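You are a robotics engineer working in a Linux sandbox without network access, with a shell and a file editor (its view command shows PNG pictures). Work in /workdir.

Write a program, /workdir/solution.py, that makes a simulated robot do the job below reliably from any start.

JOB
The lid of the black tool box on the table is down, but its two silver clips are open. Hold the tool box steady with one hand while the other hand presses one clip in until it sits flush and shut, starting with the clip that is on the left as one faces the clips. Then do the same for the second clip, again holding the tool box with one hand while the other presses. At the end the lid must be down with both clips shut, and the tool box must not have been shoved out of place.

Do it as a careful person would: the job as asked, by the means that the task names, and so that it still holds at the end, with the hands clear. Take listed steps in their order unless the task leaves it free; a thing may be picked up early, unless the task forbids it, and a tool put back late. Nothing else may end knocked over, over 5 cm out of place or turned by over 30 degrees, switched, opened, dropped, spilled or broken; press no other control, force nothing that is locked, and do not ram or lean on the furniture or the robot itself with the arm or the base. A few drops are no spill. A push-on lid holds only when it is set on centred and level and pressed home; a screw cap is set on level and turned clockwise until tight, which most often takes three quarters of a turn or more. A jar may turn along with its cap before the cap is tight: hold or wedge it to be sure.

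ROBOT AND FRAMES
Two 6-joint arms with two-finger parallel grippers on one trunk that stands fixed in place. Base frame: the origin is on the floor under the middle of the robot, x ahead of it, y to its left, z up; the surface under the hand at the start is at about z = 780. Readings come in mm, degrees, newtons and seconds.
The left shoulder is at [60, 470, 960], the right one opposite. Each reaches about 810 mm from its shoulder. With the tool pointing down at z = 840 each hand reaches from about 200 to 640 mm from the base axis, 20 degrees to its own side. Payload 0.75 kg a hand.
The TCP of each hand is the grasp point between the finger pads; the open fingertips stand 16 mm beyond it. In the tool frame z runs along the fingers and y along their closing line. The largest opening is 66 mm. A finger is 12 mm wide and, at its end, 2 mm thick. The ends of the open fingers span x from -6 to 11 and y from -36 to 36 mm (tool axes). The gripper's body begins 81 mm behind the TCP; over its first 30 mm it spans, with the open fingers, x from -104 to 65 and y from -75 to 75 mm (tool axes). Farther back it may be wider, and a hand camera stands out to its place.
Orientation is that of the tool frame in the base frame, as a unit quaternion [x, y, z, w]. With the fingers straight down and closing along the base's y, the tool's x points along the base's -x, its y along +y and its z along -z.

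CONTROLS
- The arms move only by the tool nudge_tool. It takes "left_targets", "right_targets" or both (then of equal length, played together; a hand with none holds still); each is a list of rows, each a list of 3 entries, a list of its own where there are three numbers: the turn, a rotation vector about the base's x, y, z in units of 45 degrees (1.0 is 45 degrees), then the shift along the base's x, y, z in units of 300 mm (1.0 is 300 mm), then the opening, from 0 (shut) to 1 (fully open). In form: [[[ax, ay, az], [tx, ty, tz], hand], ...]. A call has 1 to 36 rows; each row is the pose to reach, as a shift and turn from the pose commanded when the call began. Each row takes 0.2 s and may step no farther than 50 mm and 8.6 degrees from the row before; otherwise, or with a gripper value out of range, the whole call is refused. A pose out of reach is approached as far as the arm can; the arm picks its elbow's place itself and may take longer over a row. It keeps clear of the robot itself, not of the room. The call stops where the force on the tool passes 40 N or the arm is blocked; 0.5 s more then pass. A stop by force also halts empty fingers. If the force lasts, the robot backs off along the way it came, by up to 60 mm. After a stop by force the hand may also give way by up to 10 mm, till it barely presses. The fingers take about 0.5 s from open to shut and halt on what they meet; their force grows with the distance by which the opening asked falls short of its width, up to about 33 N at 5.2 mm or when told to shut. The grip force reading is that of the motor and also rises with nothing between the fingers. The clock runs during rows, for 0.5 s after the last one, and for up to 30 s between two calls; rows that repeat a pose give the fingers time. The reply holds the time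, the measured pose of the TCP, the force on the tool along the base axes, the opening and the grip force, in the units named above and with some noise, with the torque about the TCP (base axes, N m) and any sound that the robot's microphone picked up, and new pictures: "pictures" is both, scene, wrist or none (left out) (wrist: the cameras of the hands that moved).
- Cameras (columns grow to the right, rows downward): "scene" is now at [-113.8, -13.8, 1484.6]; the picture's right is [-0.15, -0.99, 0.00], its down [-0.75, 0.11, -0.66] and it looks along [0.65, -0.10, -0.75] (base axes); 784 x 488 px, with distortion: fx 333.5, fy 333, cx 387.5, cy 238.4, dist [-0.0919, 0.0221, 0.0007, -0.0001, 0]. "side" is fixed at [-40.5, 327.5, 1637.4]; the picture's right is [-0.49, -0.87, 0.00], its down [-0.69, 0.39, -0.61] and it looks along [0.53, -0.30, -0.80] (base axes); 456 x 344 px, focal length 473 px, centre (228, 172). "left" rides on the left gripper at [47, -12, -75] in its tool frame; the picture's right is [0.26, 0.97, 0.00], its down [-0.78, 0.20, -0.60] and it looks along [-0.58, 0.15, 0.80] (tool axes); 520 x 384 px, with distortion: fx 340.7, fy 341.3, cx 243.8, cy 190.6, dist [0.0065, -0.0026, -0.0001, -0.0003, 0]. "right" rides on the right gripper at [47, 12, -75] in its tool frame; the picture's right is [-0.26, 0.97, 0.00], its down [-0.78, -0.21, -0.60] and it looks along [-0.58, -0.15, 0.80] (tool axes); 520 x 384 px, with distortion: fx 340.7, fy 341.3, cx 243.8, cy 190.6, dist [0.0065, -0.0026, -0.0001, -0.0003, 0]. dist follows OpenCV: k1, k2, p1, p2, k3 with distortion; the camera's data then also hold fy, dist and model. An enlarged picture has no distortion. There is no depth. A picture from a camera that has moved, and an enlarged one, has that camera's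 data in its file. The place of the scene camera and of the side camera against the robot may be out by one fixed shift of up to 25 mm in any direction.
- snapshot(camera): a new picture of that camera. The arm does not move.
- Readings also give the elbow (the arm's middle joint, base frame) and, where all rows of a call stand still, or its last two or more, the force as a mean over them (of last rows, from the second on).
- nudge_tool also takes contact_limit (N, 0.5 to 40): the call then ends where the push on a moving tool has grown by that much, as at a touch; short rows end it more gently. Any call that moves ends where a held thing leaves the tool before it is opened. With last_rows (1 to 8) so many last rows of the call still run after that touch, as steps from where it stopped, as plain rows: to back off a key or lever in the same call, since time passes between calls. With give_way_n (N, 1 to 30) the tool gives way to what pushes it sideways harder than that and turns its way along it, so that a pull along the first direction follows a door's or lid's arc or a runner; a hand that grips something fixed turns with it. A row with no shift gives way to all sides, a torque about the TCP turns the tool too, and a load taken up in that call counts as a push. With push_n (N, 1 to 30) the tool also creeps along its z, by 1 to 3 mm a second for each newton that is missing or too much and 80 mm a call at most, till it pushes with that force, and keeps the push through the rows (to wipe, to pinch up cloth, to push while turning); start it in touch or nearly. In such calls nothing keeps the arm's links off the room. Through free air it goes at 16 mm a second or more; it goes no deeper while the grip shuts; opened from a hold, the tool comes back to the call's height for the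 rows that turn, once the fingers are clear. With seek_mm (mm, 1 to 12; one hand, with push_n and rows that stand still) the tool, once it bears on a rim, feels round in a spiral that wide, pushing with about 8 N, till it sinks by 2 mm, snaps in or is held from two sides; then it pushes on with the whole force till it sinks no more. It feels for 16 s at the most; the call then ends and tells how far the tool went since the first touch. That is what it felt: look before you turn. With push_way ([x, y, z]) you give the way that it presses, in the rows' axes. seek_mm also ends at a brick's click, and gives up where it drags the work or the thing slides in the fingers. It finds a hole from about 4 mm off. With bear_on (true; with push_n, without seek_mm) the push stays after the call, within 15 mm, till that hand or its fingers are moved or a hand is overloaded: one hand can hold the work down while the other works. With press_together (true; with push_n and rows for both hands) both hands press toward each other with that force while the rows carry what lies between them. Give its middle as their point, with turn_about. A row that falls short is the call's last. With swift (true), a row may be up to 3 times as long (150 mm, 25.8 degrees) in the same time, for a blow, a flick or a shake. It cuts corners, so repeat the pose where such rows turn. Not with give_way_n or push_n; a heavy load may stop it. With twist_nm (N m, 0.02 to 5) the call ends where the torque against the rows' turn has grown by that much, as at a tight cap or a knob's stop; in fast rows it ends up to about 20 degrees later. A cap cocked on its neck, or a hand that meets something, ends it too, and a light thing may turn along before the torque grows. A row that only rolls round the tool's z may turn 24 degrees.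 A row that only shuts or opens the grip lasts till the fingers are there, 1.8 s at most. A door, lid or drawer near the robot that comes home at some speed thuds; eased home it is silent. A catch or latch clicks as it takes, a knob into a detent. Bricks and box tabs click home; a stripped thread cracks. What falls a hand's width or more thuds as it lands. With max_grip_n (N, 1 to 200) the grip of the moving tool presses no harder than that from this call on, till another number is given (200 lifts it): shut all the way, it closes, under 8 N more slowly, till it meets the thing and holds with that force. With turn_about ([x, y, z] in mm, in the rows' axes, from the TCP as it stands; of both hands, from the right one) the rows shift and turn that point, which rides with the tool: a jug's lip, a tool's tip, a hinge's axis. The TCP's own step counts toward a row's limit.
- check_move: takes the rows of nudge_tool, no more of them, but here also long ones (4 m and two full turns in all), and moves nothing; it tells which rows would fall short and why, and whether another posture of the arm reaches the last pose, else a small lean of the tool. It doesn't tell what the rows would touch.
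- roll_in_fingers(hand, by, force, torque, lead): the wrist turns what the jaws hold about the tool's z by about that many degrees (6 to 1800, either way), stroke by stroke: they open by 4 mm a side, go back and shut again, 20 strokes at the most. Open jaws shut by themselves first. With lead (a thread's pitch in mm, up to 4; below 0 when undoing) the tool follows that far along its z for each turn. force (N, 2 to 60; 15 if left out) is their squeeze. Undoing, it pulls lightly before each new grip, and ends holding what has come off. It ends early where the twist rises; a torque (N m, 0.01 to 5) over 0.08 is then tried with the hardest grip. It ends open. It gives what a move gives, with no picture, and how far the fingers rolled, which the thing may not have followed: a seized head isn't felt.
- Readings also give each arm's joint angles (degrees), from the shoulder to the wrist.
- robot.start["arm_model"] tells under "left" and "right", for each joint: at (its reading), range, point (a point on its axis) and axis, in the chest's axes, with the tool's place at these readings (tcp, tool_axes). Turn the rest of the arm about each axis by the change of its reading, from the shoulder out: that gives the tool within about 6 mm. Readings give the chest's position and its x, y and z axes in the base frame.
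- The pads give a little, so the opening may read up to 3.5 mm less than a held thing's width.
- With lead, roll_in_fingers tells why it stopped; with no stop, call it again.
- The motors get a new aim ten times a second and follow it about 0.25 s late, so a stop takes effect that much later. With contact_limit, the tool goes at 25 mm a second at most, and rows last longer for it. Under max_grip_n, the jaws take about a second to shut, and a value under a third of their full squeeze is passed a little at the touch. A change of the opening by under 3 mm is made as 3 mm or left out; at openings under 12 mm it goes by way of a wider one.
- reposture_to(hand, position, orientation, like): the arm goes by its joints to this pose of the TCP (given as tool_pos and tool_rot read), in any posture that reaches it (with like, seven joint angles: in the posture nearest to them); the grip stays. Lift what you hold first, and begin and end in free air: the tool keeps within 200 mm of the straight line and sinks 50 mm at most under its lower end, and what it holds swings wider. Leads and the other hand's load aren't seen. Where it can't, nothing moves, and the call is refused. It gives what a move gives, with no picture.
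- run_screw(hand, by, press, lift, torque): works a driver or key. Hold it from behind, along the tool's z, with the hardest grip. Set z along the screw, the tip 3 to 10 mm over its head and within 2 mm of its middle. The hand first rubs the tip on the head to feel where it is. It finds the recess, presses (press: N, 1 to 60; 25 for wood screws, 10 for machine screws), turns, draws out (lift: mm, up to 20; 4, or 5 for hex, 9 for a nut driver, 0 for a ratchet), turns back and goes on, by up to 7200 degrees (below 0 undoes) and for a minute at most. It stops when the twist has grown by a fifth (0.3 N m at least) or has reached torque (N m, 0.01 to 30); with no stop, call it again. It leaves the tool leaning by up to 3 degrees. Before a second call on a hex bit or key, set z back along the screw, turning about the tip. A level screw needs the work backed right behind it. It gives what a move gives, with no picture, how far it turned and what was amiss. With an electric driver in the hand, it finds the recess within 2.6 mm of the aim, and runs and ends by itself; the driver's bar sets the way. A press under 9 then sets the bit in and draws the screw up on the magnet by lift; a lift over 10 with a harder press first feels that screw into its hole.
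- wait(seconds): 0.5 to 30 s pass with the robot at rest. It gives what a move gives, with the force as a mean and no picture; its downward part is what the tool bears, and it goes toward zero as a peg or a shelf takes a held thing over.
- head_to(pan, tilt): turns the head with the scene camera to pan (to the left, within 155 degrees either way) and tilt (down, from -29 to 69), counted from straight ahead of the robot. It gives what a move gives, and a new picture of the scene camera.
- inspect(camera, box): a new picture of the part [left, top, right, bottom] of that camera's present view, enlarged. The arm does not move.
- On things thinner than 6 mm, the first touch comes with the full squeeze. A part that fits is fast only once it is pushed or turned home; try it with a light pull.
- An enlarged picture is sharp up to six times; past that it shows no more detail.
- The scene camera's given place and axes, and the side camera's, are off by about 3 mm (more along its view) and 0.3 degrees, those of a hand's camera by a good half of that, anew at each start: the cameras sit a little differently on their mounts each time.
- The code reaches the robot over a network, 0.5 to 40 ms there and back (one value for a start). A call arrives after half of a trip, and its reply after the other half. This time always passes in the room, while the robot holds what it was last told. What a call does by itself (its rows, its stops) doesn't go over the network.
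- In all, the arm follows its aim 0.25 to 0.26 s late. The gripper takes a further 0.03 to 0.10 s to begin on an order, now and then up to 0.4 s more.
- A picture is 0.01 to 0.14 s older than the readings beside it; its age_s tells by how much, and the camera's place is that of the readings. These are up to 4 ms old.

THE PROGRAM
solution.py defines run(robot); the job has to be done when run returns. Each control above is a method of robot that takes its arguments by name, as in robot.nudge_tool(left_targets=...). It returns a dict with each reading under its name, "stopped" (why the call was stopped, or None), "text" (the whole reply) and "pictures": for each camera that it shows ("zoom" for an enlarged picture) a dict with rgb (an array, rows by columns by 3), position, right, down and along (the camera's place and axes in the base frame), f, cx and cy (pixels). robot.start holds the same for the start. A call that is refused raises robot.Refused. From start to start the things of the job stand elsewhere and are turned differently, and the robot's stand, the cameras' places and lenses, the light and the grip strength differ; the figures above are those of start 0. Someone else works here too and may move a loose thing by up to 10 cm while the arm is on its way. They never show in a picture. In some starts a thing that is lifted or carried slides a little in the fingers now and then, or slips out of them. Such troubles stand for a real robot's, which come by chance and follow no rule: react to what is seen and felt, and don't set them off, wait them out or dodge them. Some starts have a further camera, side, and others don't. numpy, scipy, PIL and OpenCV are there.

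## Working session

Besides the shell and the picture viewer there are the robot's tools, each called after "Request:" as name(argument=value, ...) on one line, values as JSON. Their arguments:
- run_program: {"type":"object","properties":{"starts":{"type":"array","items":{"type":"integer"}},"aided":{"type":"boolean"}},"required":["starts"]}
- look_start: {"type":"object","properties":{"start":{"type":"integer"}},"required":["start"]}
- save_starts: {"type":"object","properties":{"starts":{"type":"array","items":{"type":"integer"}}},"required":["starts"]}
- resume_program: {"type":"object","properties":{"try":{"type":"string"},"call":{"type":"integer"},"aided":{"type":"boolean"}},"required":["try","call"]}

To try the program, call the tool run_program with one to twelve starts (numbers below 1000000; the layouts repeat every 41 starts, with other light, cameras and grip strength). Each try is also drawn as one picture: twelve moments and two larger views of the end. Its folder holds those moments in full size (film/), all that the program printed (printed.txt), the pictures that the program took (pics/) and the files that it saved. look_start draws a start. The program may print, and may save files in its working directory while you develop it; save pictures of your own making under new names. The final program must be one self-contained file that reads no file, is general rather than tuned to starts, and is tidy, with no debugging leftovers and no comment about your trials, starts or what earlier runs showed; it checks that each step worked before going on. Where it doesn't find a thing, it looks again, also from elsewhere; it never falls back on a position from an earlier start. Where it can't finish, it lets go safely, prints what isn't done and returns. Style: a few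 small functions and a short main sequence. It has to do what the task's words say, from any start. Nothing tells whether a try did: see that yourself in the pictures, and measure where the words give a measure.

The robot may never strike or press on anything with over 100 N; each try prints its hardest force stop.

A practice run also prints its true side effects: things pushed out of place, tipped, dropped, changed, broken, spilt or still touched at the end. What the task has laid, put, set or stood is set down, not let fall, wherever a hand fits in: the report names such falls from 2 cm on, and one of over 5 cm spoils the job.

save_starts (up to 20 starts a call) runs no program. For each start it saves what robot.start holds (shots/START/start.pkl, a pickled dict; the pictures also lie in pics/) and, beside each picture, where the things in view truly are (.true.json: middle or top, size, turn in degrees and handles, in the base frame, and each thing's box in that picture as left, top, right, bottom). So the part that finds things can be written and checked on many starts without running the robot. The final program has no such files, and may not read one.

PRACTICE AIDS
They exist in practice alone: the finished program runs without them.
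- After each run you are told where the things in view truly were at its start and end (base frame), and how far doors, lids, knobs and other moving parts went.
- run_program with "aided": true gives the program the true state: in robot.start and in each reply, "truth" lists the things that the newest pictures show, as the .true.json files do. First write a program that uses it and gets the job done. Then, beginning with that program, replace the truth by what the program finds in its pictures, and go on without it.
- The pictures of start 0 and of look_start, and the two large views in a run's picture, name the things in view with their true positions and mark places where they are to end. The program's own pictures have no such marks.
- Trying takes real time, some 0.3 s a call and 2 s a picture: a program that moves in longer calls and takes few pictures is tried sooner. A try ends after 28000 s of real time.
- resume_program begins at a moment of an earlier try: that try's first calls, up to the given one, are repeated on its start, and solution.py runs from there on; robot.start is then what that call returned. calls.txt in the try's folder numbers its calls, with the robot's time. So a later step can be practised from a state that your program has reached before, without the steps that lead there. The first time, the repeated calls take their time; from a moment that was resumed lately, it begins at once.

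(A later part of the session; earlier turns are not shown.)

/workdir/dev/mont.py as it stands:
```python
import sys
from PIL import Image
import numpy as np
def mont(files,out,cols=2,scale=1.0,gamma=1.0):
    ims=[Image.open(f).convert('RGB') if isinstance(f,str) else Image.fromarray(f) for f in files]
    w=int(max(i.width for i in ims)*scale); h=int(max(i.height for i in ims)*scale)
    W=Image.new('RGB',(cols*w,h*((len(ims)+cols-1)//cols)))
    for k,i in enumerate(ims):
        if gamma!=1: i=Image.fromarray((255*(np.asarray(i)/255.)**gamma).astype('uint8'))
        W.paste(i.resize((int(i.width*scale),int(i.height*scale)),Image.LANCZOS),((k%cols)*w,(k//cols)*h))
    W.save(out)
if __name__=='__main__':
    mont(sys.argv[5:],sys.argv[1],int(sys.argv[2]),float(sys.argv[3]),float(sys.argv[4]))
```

View /workdir/pics/m.png

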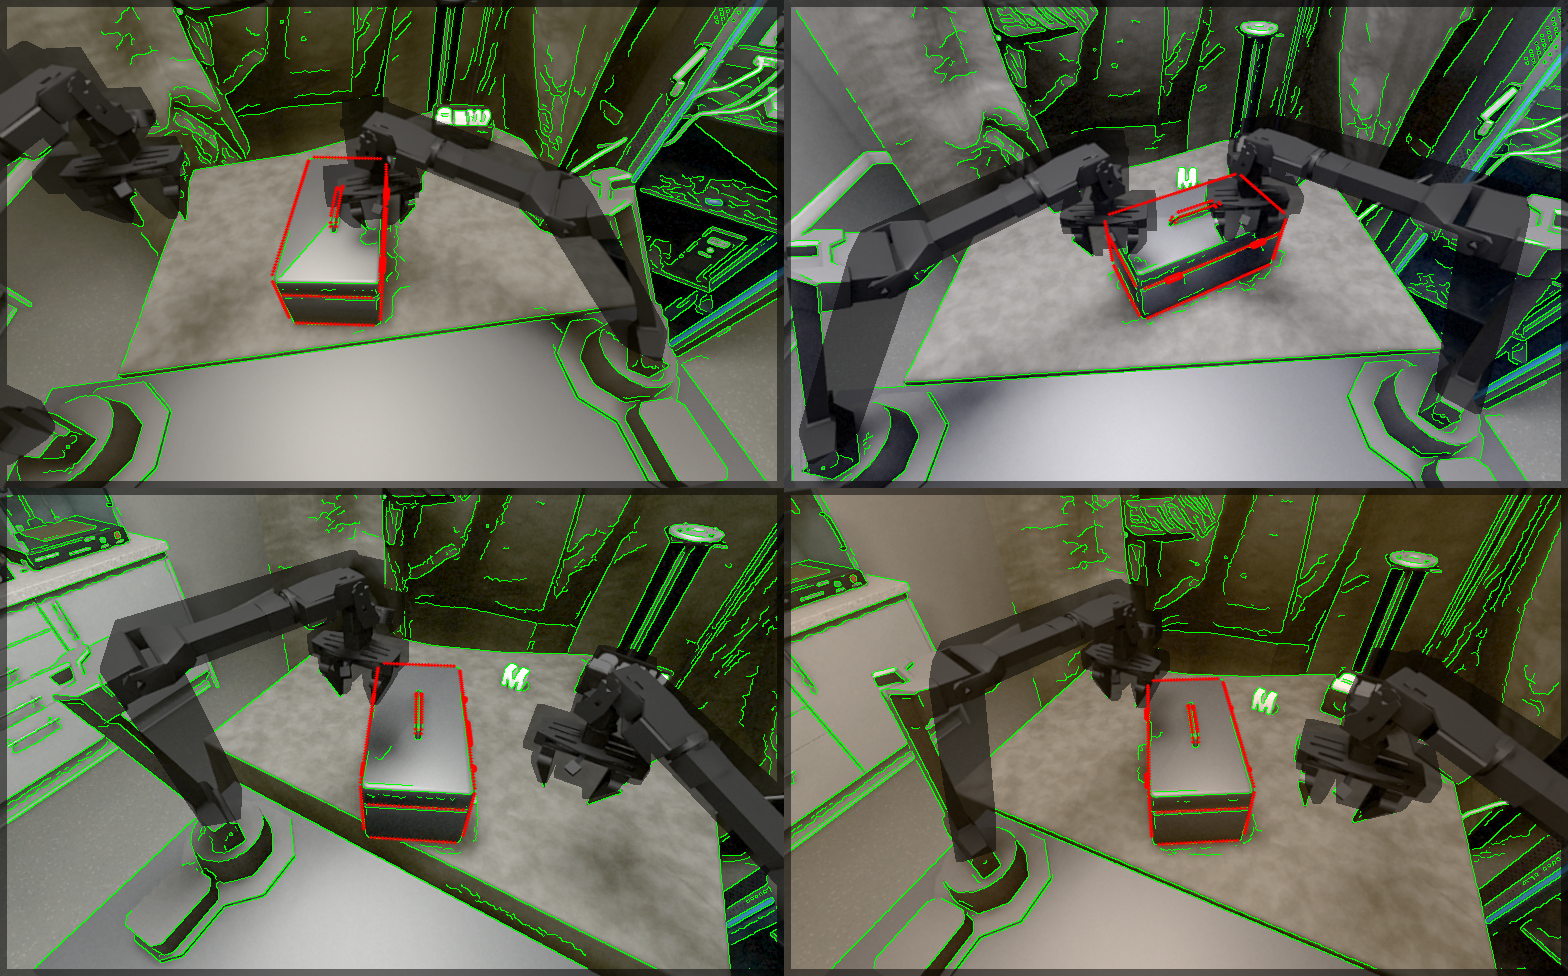

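```bash
cd /workdir; ls -la . dev runs | head -80; cat dev/p1_geom.py
```

```text
.:
total 44
drwxr-xr-x  7 agent agent 4096 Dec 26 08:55 .
drwxr-xr-x 22 root  root  4096 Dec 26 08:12 ..
drwxr-xr-x  2 agent agent 4096 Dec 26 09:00 dev
drwxr-xr-x  2 agent agent 4096 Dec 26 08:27 pics
drwxr-xr-x 22 agent agent 4096 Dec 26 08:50 runs
drwxr-xr-x 33 agent agent 4096 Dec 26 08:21 shots
-rw-r--r--  1 agent agent 6726 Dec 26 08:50 solution.py
drwxr-xr-x  3 agent agent 4096 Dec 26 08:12 start0
-rw-r--r--  1 agent agent  744 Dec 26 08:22 summ.py

dev:
total 108
drwxr-xr-x 2 agent agent  4096 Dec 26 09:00 .
drwxr-xr-x 7 agent agent  4096 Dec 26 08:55 ..
-rw-r--r-- 1 agent agent  3126 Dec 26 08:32 ba.py
-rw-r--r-- 1 agent agent  1750 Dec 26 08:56 calib.pkl
-rw-r--r-- 1 agent agent  5444 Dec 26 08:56 calib.py
-rw-r--r-- 1 agent agent  1416 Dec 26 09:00 dv.py
-rw-r--r-- 1 agent agent   795 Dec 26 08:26 e1.py
-rw-r--r-- 1 agent agent   685 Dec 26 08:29 e2.py
-rw-r--r-- 1 agent agent   777 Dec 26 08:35 e3.py
-rw-r--r-- 1 agent agent  1308 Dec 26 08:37 e4.py
-rw-r--r-- 1 agent agent  1584 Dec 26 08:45 e5.py
-rw-r--r-- 1 agent agent   981 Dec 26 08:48 e6.py
-rw-r--r-- 1 agent agent  1259 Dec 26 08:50 e7.py
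-rw-r--r-- 1 agent agent  1891 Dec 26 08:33 feas.py
-rw-r--r-- 1 agent agent  1577 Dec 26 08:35 kin.py
-rw-r--r-- 1 agent agent  2140 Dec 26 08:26 lib0.py
-rw-r--r-- 1 agent agent  1750 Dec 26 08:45 lib1.py
-rw-r--r-- 1 agent agent  2852 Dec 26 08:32 model0.py
-rw-r--r-- 1 agent agent   702 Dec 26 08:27 mont.py
-rw-r--r-- 1 agent agent   952 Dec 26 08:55 ov.py
-rw-r--r-- 1 agent agent  6955 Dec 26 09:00 p1_geom.py
-rw-r--r-- 1 agent agent 10626 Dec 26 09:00 p2_vis.py
-rw-r--r-- 1 agent agent   467 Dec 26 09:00 t1.py

runs:
total 88
drwxr-xr-x 22 agent agent 4096 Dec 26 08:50 .
drwxr-xr-x  7 agent agent 4096 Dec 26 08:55 ..
drwxr-xr-x  4 agent agent 4096 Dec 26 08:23 003_start19
drwxr-xr-x  4 agent agent 4096 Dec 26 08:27 004_start19
drwxr-xr-x  4 agent agent 4096 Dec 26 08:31 005_start0
drwxr-xr-x  4 agent agent 4096 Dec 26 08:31 005_start1
drwxr-xr-x  4 agent agent 4096 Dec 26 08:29 005_start10
drwxr-xr-x  4 agent agent 4096 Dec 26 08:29 005_start13
drwxr-xr-x  4 agent agent 4096 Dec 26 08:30 005_start19
drwxr-xr-x  4 agent agent 4096 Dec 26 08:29 005_start2
drwxr-xr-x  4 agent agent 4096 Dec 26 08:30 005_start26
drwxr-xr-x  4 agent agent 4096 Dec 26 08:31 005_start3
drwxr-xr-x  4 agent agent 4096 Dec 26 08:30 005_start4
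drwxr-xr-x  4 agent agent 4096 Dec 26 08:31 005_start5
drwxr-xr-x  4 agent agent 4096 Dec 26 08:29 005_start6
drwxr-xr-x  4 agent agent 4096 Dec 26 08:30 005_start9
drwxr-xr-x  4 agent agent 4096 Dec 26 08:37 006_start19
drwxr-xr-x  4 agent agent 4096 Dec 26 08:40 007_start19
drwxr-xr-x  4 agent agent 4096 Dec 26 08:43 008_start19
drwxr-xr-x  4 agent agent 4096 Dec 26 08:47 009_start19
drwxr-xr-x  4 agent agent 4096 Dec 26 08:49 010_start19
drwxr-xr-x  4 agent agent 4096 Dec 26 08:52 011_start14
"""Shut the tool box's two clips, the left one first, while the other hand holds the box down.

Each clip is a hook that swings in the plane of the front face, up and over a pin on the lid.
Poses are 4 x 4 matrices in mm. A hand's pose is that of its fingertips. The box frame stands on
the table under the box's middle: x to the right as one faces the clips, y to the back, z up.
"""
from functools import lru_cache
from itertools import product

import cv2
import numpy as np
from numpy.linalg import inv, norm
from scipy.ndimage import distance_transform_edt
from scipy.spatial.distance import cdist
from scipy.spatial.transform import Rotation

X, Y, Z = np.eye(3)

# The tool box. Parts are blocks (lowest corner, highest corner); those of a clip are the right one's, open.
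TABLE_Z = 780.0
HALF_LENGTH, HALF_DEPTH, HEIGHT, SEAM, ROUNDING = 200.0, 104.5, 180.0, 124.0, 12.0
HANDLE_Z, HANDLE_RADIUS = 199.0, 6.0
LIFT_TAB = ([-34.5, -117.5, 126], [34.5, -104.5, 133.5])
HINGE = ([99, 104.5, 120], [133, 111, 127])
PIN = ([106.5, -116.5, 134.5], [113.5, -104.5, 141.5])
PIVOT = np.array([110.0, -110.0, 98.0])
HOOK = (([104.5, -113, 81], [115.5, -107, 103.5]),      # root
        ([115.5, -113, 81], [155.5, -107, 87]),         # bar
        ([155.5, -113, 81], [162.5, -107, 104.5]),      # beak
        ([136.5, -126.5, 81], [153.5, -113, 87]))       # thumb tab
CLIP_MIDDLE = np.array([132.0, -112.0, 112.0])
SIDES = {"left": -1, "right": 1}
OPEN, SHUT = 0.0, 90.0                                  # degrees that a hook has swung up

# The robot.
SHOULDER = {"left": np.array([60.0, 470.0, 960.0]), "right": np.array([60.0, -470.0, 960.0])}
OTHER = {"left": "right", "right": "left"}
UPPER_ARM, FOREARM, HAND, TIP_BEYOND_TCP, JAW = 305.9, 300.0, 215.7, 16.0, 66.0
CAMERA = np.array([47.0, 0.0, -91.0])                   # a hand's camera, from the fingertips


# ---------------------------------------------------------------- poses and shapes

def pose(position=(0, 0, 0), axes=np.eye(3)):
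    position, axes = np.asarray(position, float), np.asarray(axes, float)
    out = np.zeros(np.broadcast_shapes(position.shape[:-1], axes.shape[:-2]) + (4, 4))
    out[..., :3, :3], out[..., :3, 3], out[..., 3, 3] = axes, position, 1
    return out


def turn(degrees):
    """The rotation matrices of rotation vectors."""
    degrees = np.asarray(degrees, float)
    return Rotation.from_rotvec(degrees.reshape(-1, 3), degrees=True).as_matrix().reshape(degrees.shape + (3,))


def about(axis, degrees):
    return turn(np.multiply.outer(degrees, axis))


def place(poses, points):
    return np.asarray(points, float) @ np.swapaxes(poses[..., :3, :3], -1, -2) + poses[..., None, :3, 3]


def moved(poses, shift=(0, 0, 0), degrees=(0, 0, 0)):
    """Poses shifted, and turned about their own origins, along the outer axes."""
    return pose(poses[..., :3, 3] + shift, turn(degrees) @ poses[..., :3, :3])


def change(start, end):
    """The shift and the turn for which moved(start, ...) is end."""
    spin = end[..., :3, :3] @ np.swapaxes(start[..., :3, :3], -1, -2)
    degrees = Rotation.from_matrix(spin.reshape(-1, 3, 3)).as_rotvec(degrees=True)
    return end[..., :3, 3] - start[..., :3, 3], degrees.reshape(spin.shape[:-1])


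def mirror(side):
    return np.diag([side, 1.0, 1.0, 1.0])


def hook_frame(side, swing):
    """Takes the parts of the open right hook to the hook of that side, swung up by so much."""
    return mirror(side) @ pose(PIVOT, about(-Y, swing)) @ pose(-PIVOT)


def skin(block, step):
    """Points all over a block's faces."""
    low, high = np.array(block, float)
    grid = np.array(list(product(*[np.linspace(a, b, int((b - a) / step) + 2) for a, b in zip(low, high)])))
    return grid[((grid == low) | (grid == high)).any(1)]


@lru_cache
def hand_parts(opening):
    """The convex parts of a hand, each as points on its faces, in the frame of the fingertips."""
    parts = []
    for side in (-1, 1):
        sections = [(depth, min(6 + 0.36 * depth, 28), min(2 + 0.4 * depth, 24)) for depth in range(0, 86, 7)]
        parts.append(np.array([(x, side * (opening / 2 + y), -depth) for depth, wide, thick in sections
                               for x in np.linspace(-wide, wide, 4) for y in (0, thick)]))
    blocks = (([-31, -75, -112], [30, 75, -85]), ([30, -22, -104], [65, 22, -80]),
              ([-108, -24, -152], [12, 24, -110]), ([-25, -30, -235], [25, 30, -150]))
    return parts + [skin(block, 24) for block in blocks]


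def block_gap(points, block, rounding=0.0):
    low, high = np.array(block, float)
    out = np.abs(points - (low + high) / 2) - (high - low) / 2 + rounding
    return norm(np.maximum(out, 0), axis=-1) + np.minimum(out.max(-1), 0) - rounding


def box_gap(points):
    """How far points in the box frame are from the box's shell and from the table."""
    shell = ([-HALF_LENGTH, -HALF_DEPTH, -50], [HALF_LENGTH, HALF_DEPTH, HEIGHT])
    return np.minimum(block_gap(points, shell, ROUNDING), points[..., 2])


# ---------------------------------------------------------------- arm kinematics

def forward(hand, joints):
    """The fingertips' pose, the elbow and the wrist.

    Joints: heading, upper arm from upright, elbow bend, forearm roll, wrist bend, hand roll.
    """
    heading, lean, bend, roll, pitch, spin = np.moveaxis(joints, -1, 0)
    upper = about(Z, heading) @ about(Y, lean)
    fore = upper @ about(Y, bend)
    axes = fore @ about(Z, roll) @ about(Y, pitch) @ about(Z, spin)
    elbow = SHOULDER[hand] + UPPER_ARM * upper[..., 2]
    wrist = elbow + FOREARM * fore[..., 2]
    return pose(wrist + HAND * axes[..., 2], axes), elbow, wrist


def inverse(hand, poses):
    """The joints for fingertip poses, and how far the wrist then is from the shoulder."""
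    wrist = poses[..., :3, 3] - HAND * poses[..., :3, 2] - SHOULDER[hand]
    reach = norm(wrist, axis=-1)
    bend = np.arccos(np.clip((reach ** 2 - UPPER_ARM ** 2 - FOREARM ** 2) / (2 * UPPER_ARM * FOREARM), -1, 1))
    lean = np.arccos(wrist[..., 2] / reach) - np.arctan2(FOREARM * np.sin(bend), UPPER_ARM + FOREARM * np.cos(bend))
    heading, lean, bend = np.degrees([np.arctan2(wrist[..., 1], wrist[..., 0]), lean, bend])
    rest = np.swapaxes(about(Z, heading) @ about(Y, lean + bend), -1, -2) @ poses[..., :3, :3]
    angles = np.degrees([np.arctan2(rest[..., 1, 2], rest[..., 0, 2]), np.arccos(np.clip(rest[..., 2, 2], -1, 1)),
                         np.arctan2(rest[..., 2, 1], -rest[..., 2, 0])])
    return np.stack([heading, lean, bend, *angles], -1), reach


def arm_parts(hand, tip, opening):
    """The convex parts of a whole arm in the base frame, each as points on its faces."""
    _, elbow, wrist = forward(hand, inverse(hand, tip)[0])
    ball = 36 * np.r_[np.eye(3), -np.eye(3)]
    links = [(np.linspace(a, b, 8)[:, None] + ball).reshape(-1, 3) for a, b in ((SHOULDER[hand], elbow), (elbow, wrist))]
    return [place(tip, part) for part in hand_parts(opening)] + links
```

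```bash
cd /workdir; cat dev/p2_vis.py; cat dev/dv.py; cat dev/t1.py; cat dev/lib0.py; cat dev/lib1.py
```

```text
# ---------------------------------------------------------------- finding the box in a picture

def outline_of_rod(start, end, radius, eye, facing=()):
    """The lines where sight grazes a rod; of a rounded edge, those on the quarter that `facing` spans."""
    start, end = np.array(start, float), np.array(end, float)
    along = (end - start) / norm(end - start)
    toward = eye - start - along * ((eye - start) @ along)
    sine = min(radius / norm(toward), 1)
    toward /= norm(toward)
    outs = [toward * sine + side * np.cross(along, toward) * np.sqrt(1 - sine ** 2) for side in (-1, 1)]
    return [(start + radius * out, end + radius * out) for out in outs if all(out @ way >= 0 for way in facing)]


def outline_of_block(block, frame, eye):
    """The edges between a block's seen and unseen faces."""
    ends = np.array(block, float)
    eye = place(inv(frame), [eye])[0]
    seen = np.array([eye < ends[0], eye > ends[1]])
    lines = []
    for axis, i, j in product(range(3), (0, 1), (0, 1)):
        a, b = (axis + 1) % 3, (axis + 2) % 3
        if seen[i, a] != seen[j, b]:
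            line = ends.copy()
            line[:, a], line[:, b] = ends[i, a], ends[j, b]
            lines.append(place(frame, line))
    return lines


def outline_of_shell(eye):
    a, b, c = HALF_LENGTH - ROUNDING, HALF_DEPTH - ROUNDING, HEIGHT - ROUNDING
    lines = outline_of_rod([-50, 0, HANDLE_Z], [50, 0, HANDLE_Z], HANDLE_RADIUS, eye) if eye[2] > HEIGHT else []
    for s in (-1, 1):
        lines += outline_of_rod([-a, s * b, c], [a, s * b, c], ROUNDING, eye, (s * Y, Z))
        lines += outline_of_rod([s * a, -b, c], [s * a, b, c], ROUNDING, eye, (s * X, Z))
        for t in (-1, 1):
            lines += outline_of_rod([s * a, t * b, 15], [s * a, t * b, c], ROUNDING, eye, (s * X, t * Y))
        if eye[2] > HEIGHT:
            lines += outline_of_rod([s * 56, 0, HANDLE_Z - 3], [s * 65, 0, HEIGHT], HANDLE_RADIUS, eye)
        for height in (SEAM, 3):
            if s * eye[1] > HALF_DEPTH + 20:
                lines.append(([-a, s * HALF_DEPTH, height], [a, s * HALF_DEPTH, height]))
            if s * eye[0] > HALF_LENGTH + 20:
                lines.append(([s * HALF_LENGTH, -b, height], [s * HALF_LENGTH, b, height]))
    return lines


def hidden_by(block, frame, points, eye):
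    low, high = np.array(block, float)
    points, eye = place(inv(frame), points), place(inv(frame), [eye])
    with np.errstate(divide="ignore", invalid="ignore"):
        crossings = np.sort([(low + 0.3 - points) / (eye - points), (high - 0.3 - points) / (eye - points)], 0)
    return np.maximum(crossings[0].max(1), 0) < np.minimum(crossings[1].min(1), 1)


def sample(lines, step):
    """Points along lines: rows of position and direction."""
    rows = [np.zeros((0, 6))]
    for start, end in np.array(lines, float):
        count = max(round(norm(end - start) / step), 1)
        points = start + np.outer((np.arange(count) + 0.5) / count, end - start)
        rows.append(np.c_[points, np.tile((end - start) / norm(end - start), (count, 1))])
    return np.concatenate(rows)


def hook_blocks(side, swing):
    return [(block, hook_frame(side, swing)) for block in HOOK]


def edges_of_blocks(blocks, eye, step):
    edges = sample([line for block, frame in blocks for line in outline_of_block(block, frame, eye)], step)
    shell = ([-HALF_LENGTH + 3, -HALF_DEPTH, 0], [HALF_LENGTH - 3, HALF_DEPTH, HEIGHT - 6])
    hidden = [hidden_by(block, frame, edges[:, :3], eye) for block, frame in blocks + [(shell, np.eye(4))]]
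    return edges[~np.any(hidden, 0)]


def edges_of_box(eye, swings, step):
    """What shows of the box from a place in its frame, with the hooks in `swings` (side: degrees)."""
    blocks = [(LIFT_TAB, np.eye(4))] + [(part, mirror(side)) for part in (PIN, HINGE) for side in (-1, 1)]
    blocks += [block for side, swing in swings.items() for block in hook_blocks(side, swing)]
    return np.r_[sample(outline_of_shell(eye), step), edges_of_blocks(blocks, eye, step / 3)]


class View:
    """A picture's edges, sorted by direction, for matching the box's outline against them."""
    DIRECTIONS = 12

    def __init__(self, picture, in_the_way=()):
        self.camera = pose(picture["position"], np.c_[picture["right"], picture["down"], picture["along"]])
        self.focal = np.array([picture["f"], picture.get("fy", picture["f"])])
        self.centre = np.array([picture["cx"], picture["cy"]]) - 0.5
        rgb = np.ascontiguousarray(picture["rgb"], np.uint8)
        if "dist" in picture:
            lens = np.array([[self.focal[0], 0, self.centre[0]], [0, self.focal[1], self.centre[1]], [0, 0, 1]])
            rgb = cv2.undistort(rgb, lens, np.array(picture["dist"], float))
        self.rgb = rgb
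        self.free = np.pad(np.ones(np.subtract(rgb.shape[:2], 8), np.uint8), 4)
        for part in in_the_way:
            part = place(inv(self.camera), part)
            if (part[:, 2] > 10).sum() > 2:
                cv2.fillConvexPoly(self.free, cv2.convexHull(self.pixels(part[part[:, 2] > 10]).astype(np.int32)), 0)
        self.free = cv2.erode(self.free, np.ones((7, 7), np.uint8)).astype(bool)
        self.find_edges()

    def find_edges(self):
        log = np.log(self.rgb.astype(np.float32) + 20)
        grey = log.mean(2, keepdims=True)
        channels = np.dstack([cv2.GaussianBlur(grey, (0, 0), 1.1), 2 * cv2.GaussianBlur(log - grey, (0, 0), 1.6)])
        dy, dx = np.gradient(channels, axis=(0, 1))
        doubled = ((dx + 1j * dy) ** 2).sum(2)
        strength, across = np.sqrt(np.abs(doubled)), np.angle(doubled) / 2
        floor = max(2.5 * np.median(strength), 0.006)
        slopes = [np.clip(100 * strength / floor * way(across), -3e4, 3e4).astype(np.int16) for way in (np.cos, np.sin)]
        self.edge = (cv2.Canny(*slopes, 90, 150, L2gradient=True) > 0) & self.free
        self.weight = strength / (strength + floor)
        self.nearest = np.array([
            distance_transform_edt(~(self.edge & (np.cos(2 * (across - angle)) > 0.83)), None, False, True)[::-1]
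            for angle in np.arange(self.DIRECTIONS) * np.pi / self.DIRECTIONS], np.int16).transpose(0, 2, 3, 1)

    def pixels(self, points):
        return points[..., :2] / np.maximum(points[..., 2:], 1) * self.focal + self.centre

    def eye(self, box):
        return (inv(box) @ self.camera)[:3, 3]

    def match(self, boxes, edges):
        """For each pose and edge point: where it is, its normal, the way to the nearest like edge, and that one's weight."""
        boxes = inv(self.camera) @ boxes
        points = place(boxes, edges[:, :3])
        pixels = self.pixels(points)
        along = self.pixels(place(boxes, edges[:, :3] + edges[:, 3:])) - pixels
        across = np.arctan2(along[..., 0], -along[..., 1])
        column, row = np.moveaxis(np.clip(pixels + 0.5, 0, np.subtract(self.free.shape[::-1], 1)).astype(int), -1, 0)
        found = self.nearest[np.round(across / np.pi * self.DIRECTIONS).astype(int) % self.DIRECTIONS, row, column]
        seen = self.free[row, column] & (points[..., 2] > 40)
        normals = np.stack([np.cos(across), np.sin(across)], -1)
        return points, normals, found - pixels, seen, self.weight[found[..., 1], found[..., 0]]

    def support(self, boxes, edges, tolerance):
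        """How much of the edges the picture bears out, and how many of their points are in sight."""
        _, _, miss, seen, weight = self.match(boxes, edges)
        return (seen * weight * np.exp(-(miss ** 2).sum(-1) / (2 * tolerance ** 2))).sum(-1), seen.sum(-1)

    def score(self, boxes, edges, tolerance):
        borne_out, seen = self.support(boxes, edges, tolerance)
        return borne_out - 0.2 * seen

    def snap(self, boxes, edges, tolerances, guess, spread):
        """Pulls poses onto the picture's edges; `spread` (6 x 6) is how far they may be from the guess."""
        stiffness = inv(spread @ spread.T)
        for tolerance in tolerances:
            points, normals, miss, seen, weight = self.match(boxes, edges)
            depth = np.maximum(points[..., 2:], 40)
            slope = normals * self.focal / depth
            slope = np.concatenate([slope, -(slope * points[..., :2] / depth).sum(-1, keepdims=True)], -1)
            slope = slope @ self.camera[:3, :3].T
            levers = edges[:, :3] @ np.swapaxes(boxes[:, :3, :3], 1, 2)
            rows = np.concatenate([slope, np.radians(np.cross(levers, slope))], -1)
            weight = seen * weight / (1 + (miss ** 2).sum(-1) / tolerance ** 2) ** 2 / (2 * tolerance) ** 2
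            weighted = np.swapaxes(rows * weight[..., None], 1, 2)
            pull = weighted @ (miss * normals).sum(-1, keepdims=True)
            pull += stiffness @ np.concatenate(change(boxes, guess), -1)[..., None]
            step = np.linalg.solve(weighted @ rows + stiffness, pull)[..., 0]
            boxes = moved(boxes, step[:, :3], step[:, 3:])
        return boxes

    def fit(self, guess, spread, swings, step, tries=3000):
        """The box's pose near a guess, its score, and the share of its outline that the picture bears out."""
        edges = edges_of_box(self.eye(guess), swings, step)
        offsets = np.random.default_rng(0).normal(size=(tries, 6)) @ spread.T
        boxes = moved(guess, offsets[:, :3], offsets[:, 3:])
        boxes = boxes[np.argsort(-self.score(boxes, edges[::3], 7))[:tries // 50]]
        boxes = self.snap(boxes, edges, (12, 9, 7, 5, 4, 3, 2, 2), guess, spread)
        box = boxes[np.argmax(self.score(boxes, edges, 1.5))]
        edges = edges_of_box(self.eye(box), swings, step)
        box = self.snap(box[None], edges, (3, 3, 2, 2, 1.5, 1.5), guess, spread)[0]
        borne_out, seen = self.support(box, edges, 1.5)
        return box, borne_out - 0.2 * seen, borne_out / max(seen, 1)


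def standing(x, y, yaw):
    return pose(np.stack(np.broadcast_arrays(x, y, TABLE_Z), -1), about(Z, yaw))


def upright_spread(mm, degrees):
    return np.diag([mm, mm, 8, 0.2, 0.2, degrees])


def search_table(view):
    """The likeliest places of the box on the table, whichever way it faces."""
    found = []
    for y, yaw in product(range(-375, 451, 75), range(0, 180, 4)):
        edges = sample(outline_of_shell(view.eye(standing(520, y, yaw))), 20)
        boxes = standing(*np.array(list(product(range(280, 780, 11), range(y - 33, y + 34, 11)))).T, yaw)
        scores = view.score(boxes, edges, 3)
        found.append((scores.max(), boxes[scores.argmax()]))
    fits = [view.fit(box, upright_spread(8, 2), {}, 10, 100) for _, box in sorted(found, key=lambda f: -f[0])[:12]]
    return max(fits, key=lambda fit: fit[1])
import pickle,json,glob,time,sys
exec(''.join(open(f'/workdir/dev/{f}').read() for f in sorted(__import__('os').listdir('/workdir/dev')) if f[0]=='p' and f[1].isdigit() and f.endswith('.py')))
from mont import mont
np.set_printoptions(precision=1,suppress=True,linewidth=170)
def truth(i):
    th={}
    for f in glob.glob(f'/workdir/shots/{i}/pics/*.true.json'):
        for t in json.load(open(f))['things']: th[t['name']]=t
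    return th
def true_box(T,off=3.4):
    L,R=T['left tool box hook'],T['right tool box hook']
    u=np.array(R['handles'][0])-L['handles'][0]+np.array(R['centre'])-L['centre']+np.array(R['pivot'])-L['pivot'];u[2]=0;u=u/np.linalg.norm(u);n=np.array([u[1],-u[0],0])
    c=np.mean([np.array(T['tool box']['centre']),(np.array(L['pivot'])+R['pivot'])/2-n*113.4],0)+off*n
    return pose([c[0],c[1],780.],np.c_[u,-n,[0,0,1]])
def show(v,box=None,swings={-1:0,1:0},step=8,edges=True,extra=None):
    im=(255*(v.rgb/255.)**.6).astype('uint8'); im[~v.free]//=2
    if edges: im[v.edge]=(0,255,0)
    for b,col in((extra,(80,80,255)),(box,(255,0,0))):
        if b is None: continue
        P=place(inv(v.camera)@b,edges_of_box(v.eye(b),swings,step)[:,:3])
        for q in v.pixels(P[P[:,2]>30]): cv2.circle(im,tuple(np.round(q*16).astype(int)),18,col,-1,cv2.LINE_AA,4)
    return im
def tip_of(r,h):
    return pose(r[h+'_tool_pos'],Rotation.from_quat(r[h+'_tool_rot']).as_matrix())@pose(16*Z)
from dv import *
ims=[]
for i in range(31):
    s=pickle.load(open(f'../shots/{i}/start.pkl','rb')); T=true_box(truth(i))
    t=time.time(); v=View(s['pictures']['scene'],[p for h in SHOULDER for p in arm_parts(h,tip_of(s,h),66)])
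    b,sc,sh=search_table(v); d,a=change(T,b)
    print(i,d,round((a[2]+90)%180-90,1),round(sc),round(sh,2),round(time.time()-t,1),end=' | ' if i%2==0 else '\n')
    if i in(0,9,10,26): ims.append(show(v,b,{}))
mont(ims,'../pics/m.png')
import numpy as np, pickle, json
from scipy.spatial.transform import Rotation as Rot, Slerp
np.set_printoptions(precision=2,suppress=True,linewidth=160)
def unit(v):
    v=np.array(v,float); return v/np.linalg.norm(v)
def proj(p,P):
    d=np.array(P,float)-p['position']
    x,y,z=d@p['right'],d@p['down'],d@p['along']
    x,y=x/z,y/z
    if 'dist' in p:
        k1,k2,p1,p2,k3=p['dist']; r2=x*x+y*y; s=1+k1*r2+k2*r2*r2+k3*r2**3
        x,y=x*s+2*p1*x*y+p2*(r2+2*x*x),y*s+p1*(r2+2*y*y)+2*p2*x*y
    return np.stack([p['cx']+p['f']*x,p['cy']+p.get('fy',p['f'])*y],-1)
def frame(z,x):
    z=unit(z); x=np.array(x,float); x=unit(x-z*(x@z)); return np.c_[x,np.cross(z,x),z]
class Bot:
    def __init__(s,robot):
        s.r=robot; s.last=robot.start; s.log=[]
        s.cmd={h:s.pose(h) for h in('left','right')}
        s.grip={'left':1,'right':1}
    def pose(s,h):
        return np.array(s.last[h+'_tool_pos'],float),Rot.from_quat(s.last[h+'_tool_rot']).as_matrix()
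    def rec(s,r):
        s.last=r; s.log.append(dict({k:v for k,v in r.items() if k!='pictures'},cmd=dict(s.cmd)))
        return r
    def go(s,tg,step=35,turn=7,hold=0,**kw):
        n=1
        for h,(p,R,g) in tg.items():
            n=max(n,int(np.ceil(np.linalg.norm(p-s.cmd[h][0])/step)),int(np.ceil(np.degrees(Rot.from_matrix(R@s.cmd[h][1].T).magnitude())/turn)))
        a={}
        for h,(p,R,g) in tg.items():
            w=np.degrees(Rot.from_matrix(R@s.cmd[h][1].T).as_rotvec())/45; d=(p-s.cmd[h][0])/300
            a[h+'_targets']=[[(w*min(k/n,1)).tolist(),(d*min(k/n,1)).tolist(),g] for k in range(1,n+1+hold)]
            s.cmd[h]=(np.array(p,float),R); s.grip[h]=g
        r=s.rec(s.r.nudge_tool(**a,**kw))
        if r['stopped']: print('STOP',r['stopped'])
        return r
    def zoom(s,cam,pic,P,w,h=None):
        u,v=proj(pic,P); h=h or w*pic['rgb'].shape[0]/pic['rgb'].shape[1]
        H,W=pic['rgb'].shape[:2]
        u=np.clip(u,w,W-w); v=np.clip(v,h,H-h)
        return s.r.inspect(camera=cam,box=[int(u-w),int(v-h),int(u+w),int(v+h)])['pictures']['zoom']
    def save(s): pickle.dump(s.log,open('log.pkl','wb'))
DOWN=frame([0,0,-1],[-1,0,0])
def truth_pose(T,off=3.4):
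    L,R=T['left tool box hook'],T['right tool box hook']
    u=np.array(R['handles'][0])-L['handles'][0]+np.array(R['centre'])-L['centre']+np.array(R['pivot'])-L['pivot'];u=u/np.linalg.norm(u);n=np.array([u[1],-u[0],0])
    c=np.mean([np.array(T['tool box']['centre'])]+[(np.array(L[k])+R[k])/2-n*d for k,d in(('pivot',113.4),('centre',115))],0)+off*n
    return np.array([c[0],c[1],780.]),np.c_[u,-n,[0,0,1]]
def tips(b,h):
    p,R=b.pose(h); return p+16*R[:,2]
def settle(b,h,tip,R,g=0,n=3,**kw):
    p=tip-16*R[:,2]
    b.go({h:(p+b.__dict__.setdefault('bias',{}).get(h,0),R,g)},**kw)
    for k in range(n):
        e=p-b.pose(h)[0]
        if np.linalg.norm(e)<1.5: break
        b.go({h:(b.cmd[h][0]+.8*e,R,g)})
    b.bias[h]=b.cmd[h][0]-p
def tell(r):
    return {t['name'][:5]+t['name'][-4:]:(t.get('now') if 'now' in t else (t['centre'],t['yaw'])) for t in r.get('truth',[]) if 'tool box' in t['name']}
def ikp(h,p,R): return ik(h,p,R)[0]
def jgo(b,tg,g,deg=4,**kw):
    q0={h:ikp(h,*b.cmd[h]) for h in tg}; q1={h:ikp(h,*tg[h]) for h in tg}
    for h in tg: assert np.linalg.norm(tg[h][0]-L3*tg[h][1][:,2]-SH[h])<602,('reach',h,np.linalg.norm(tg[h][0]-L3*tg[h][1][:,2]-SH[h]))
    n=int(max(np.ceil(max(np.abs(q1[h]-q0[h]).sum()/7,np.abs(q1[h]-q0[h])[:3].sum()/3.5)) for h in tg))+1
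    for k0 in range(0,n,36):
        a={}
        for h in tg:
            P=[fk(h,q0[h]+(q1[h]-q0[h])*k/n)[:2] for k in range(k0+1,min(n,k0+36)+1)]
            a[h+'_targets']=[[(np.degrees(Rot.from_matrix(R@b.cmd[h][1].T).as_rotvec())/45).tolist(),((p-b.cmd[h][0])/300).tolist(),g] for p,R in P]
            b.cmd[h]=P[-1]
        r=b.rec(b.r.nudge_tool(**a,**kw))
        if r['stopped']: print('STOP',r['stopped'])
    return r
```

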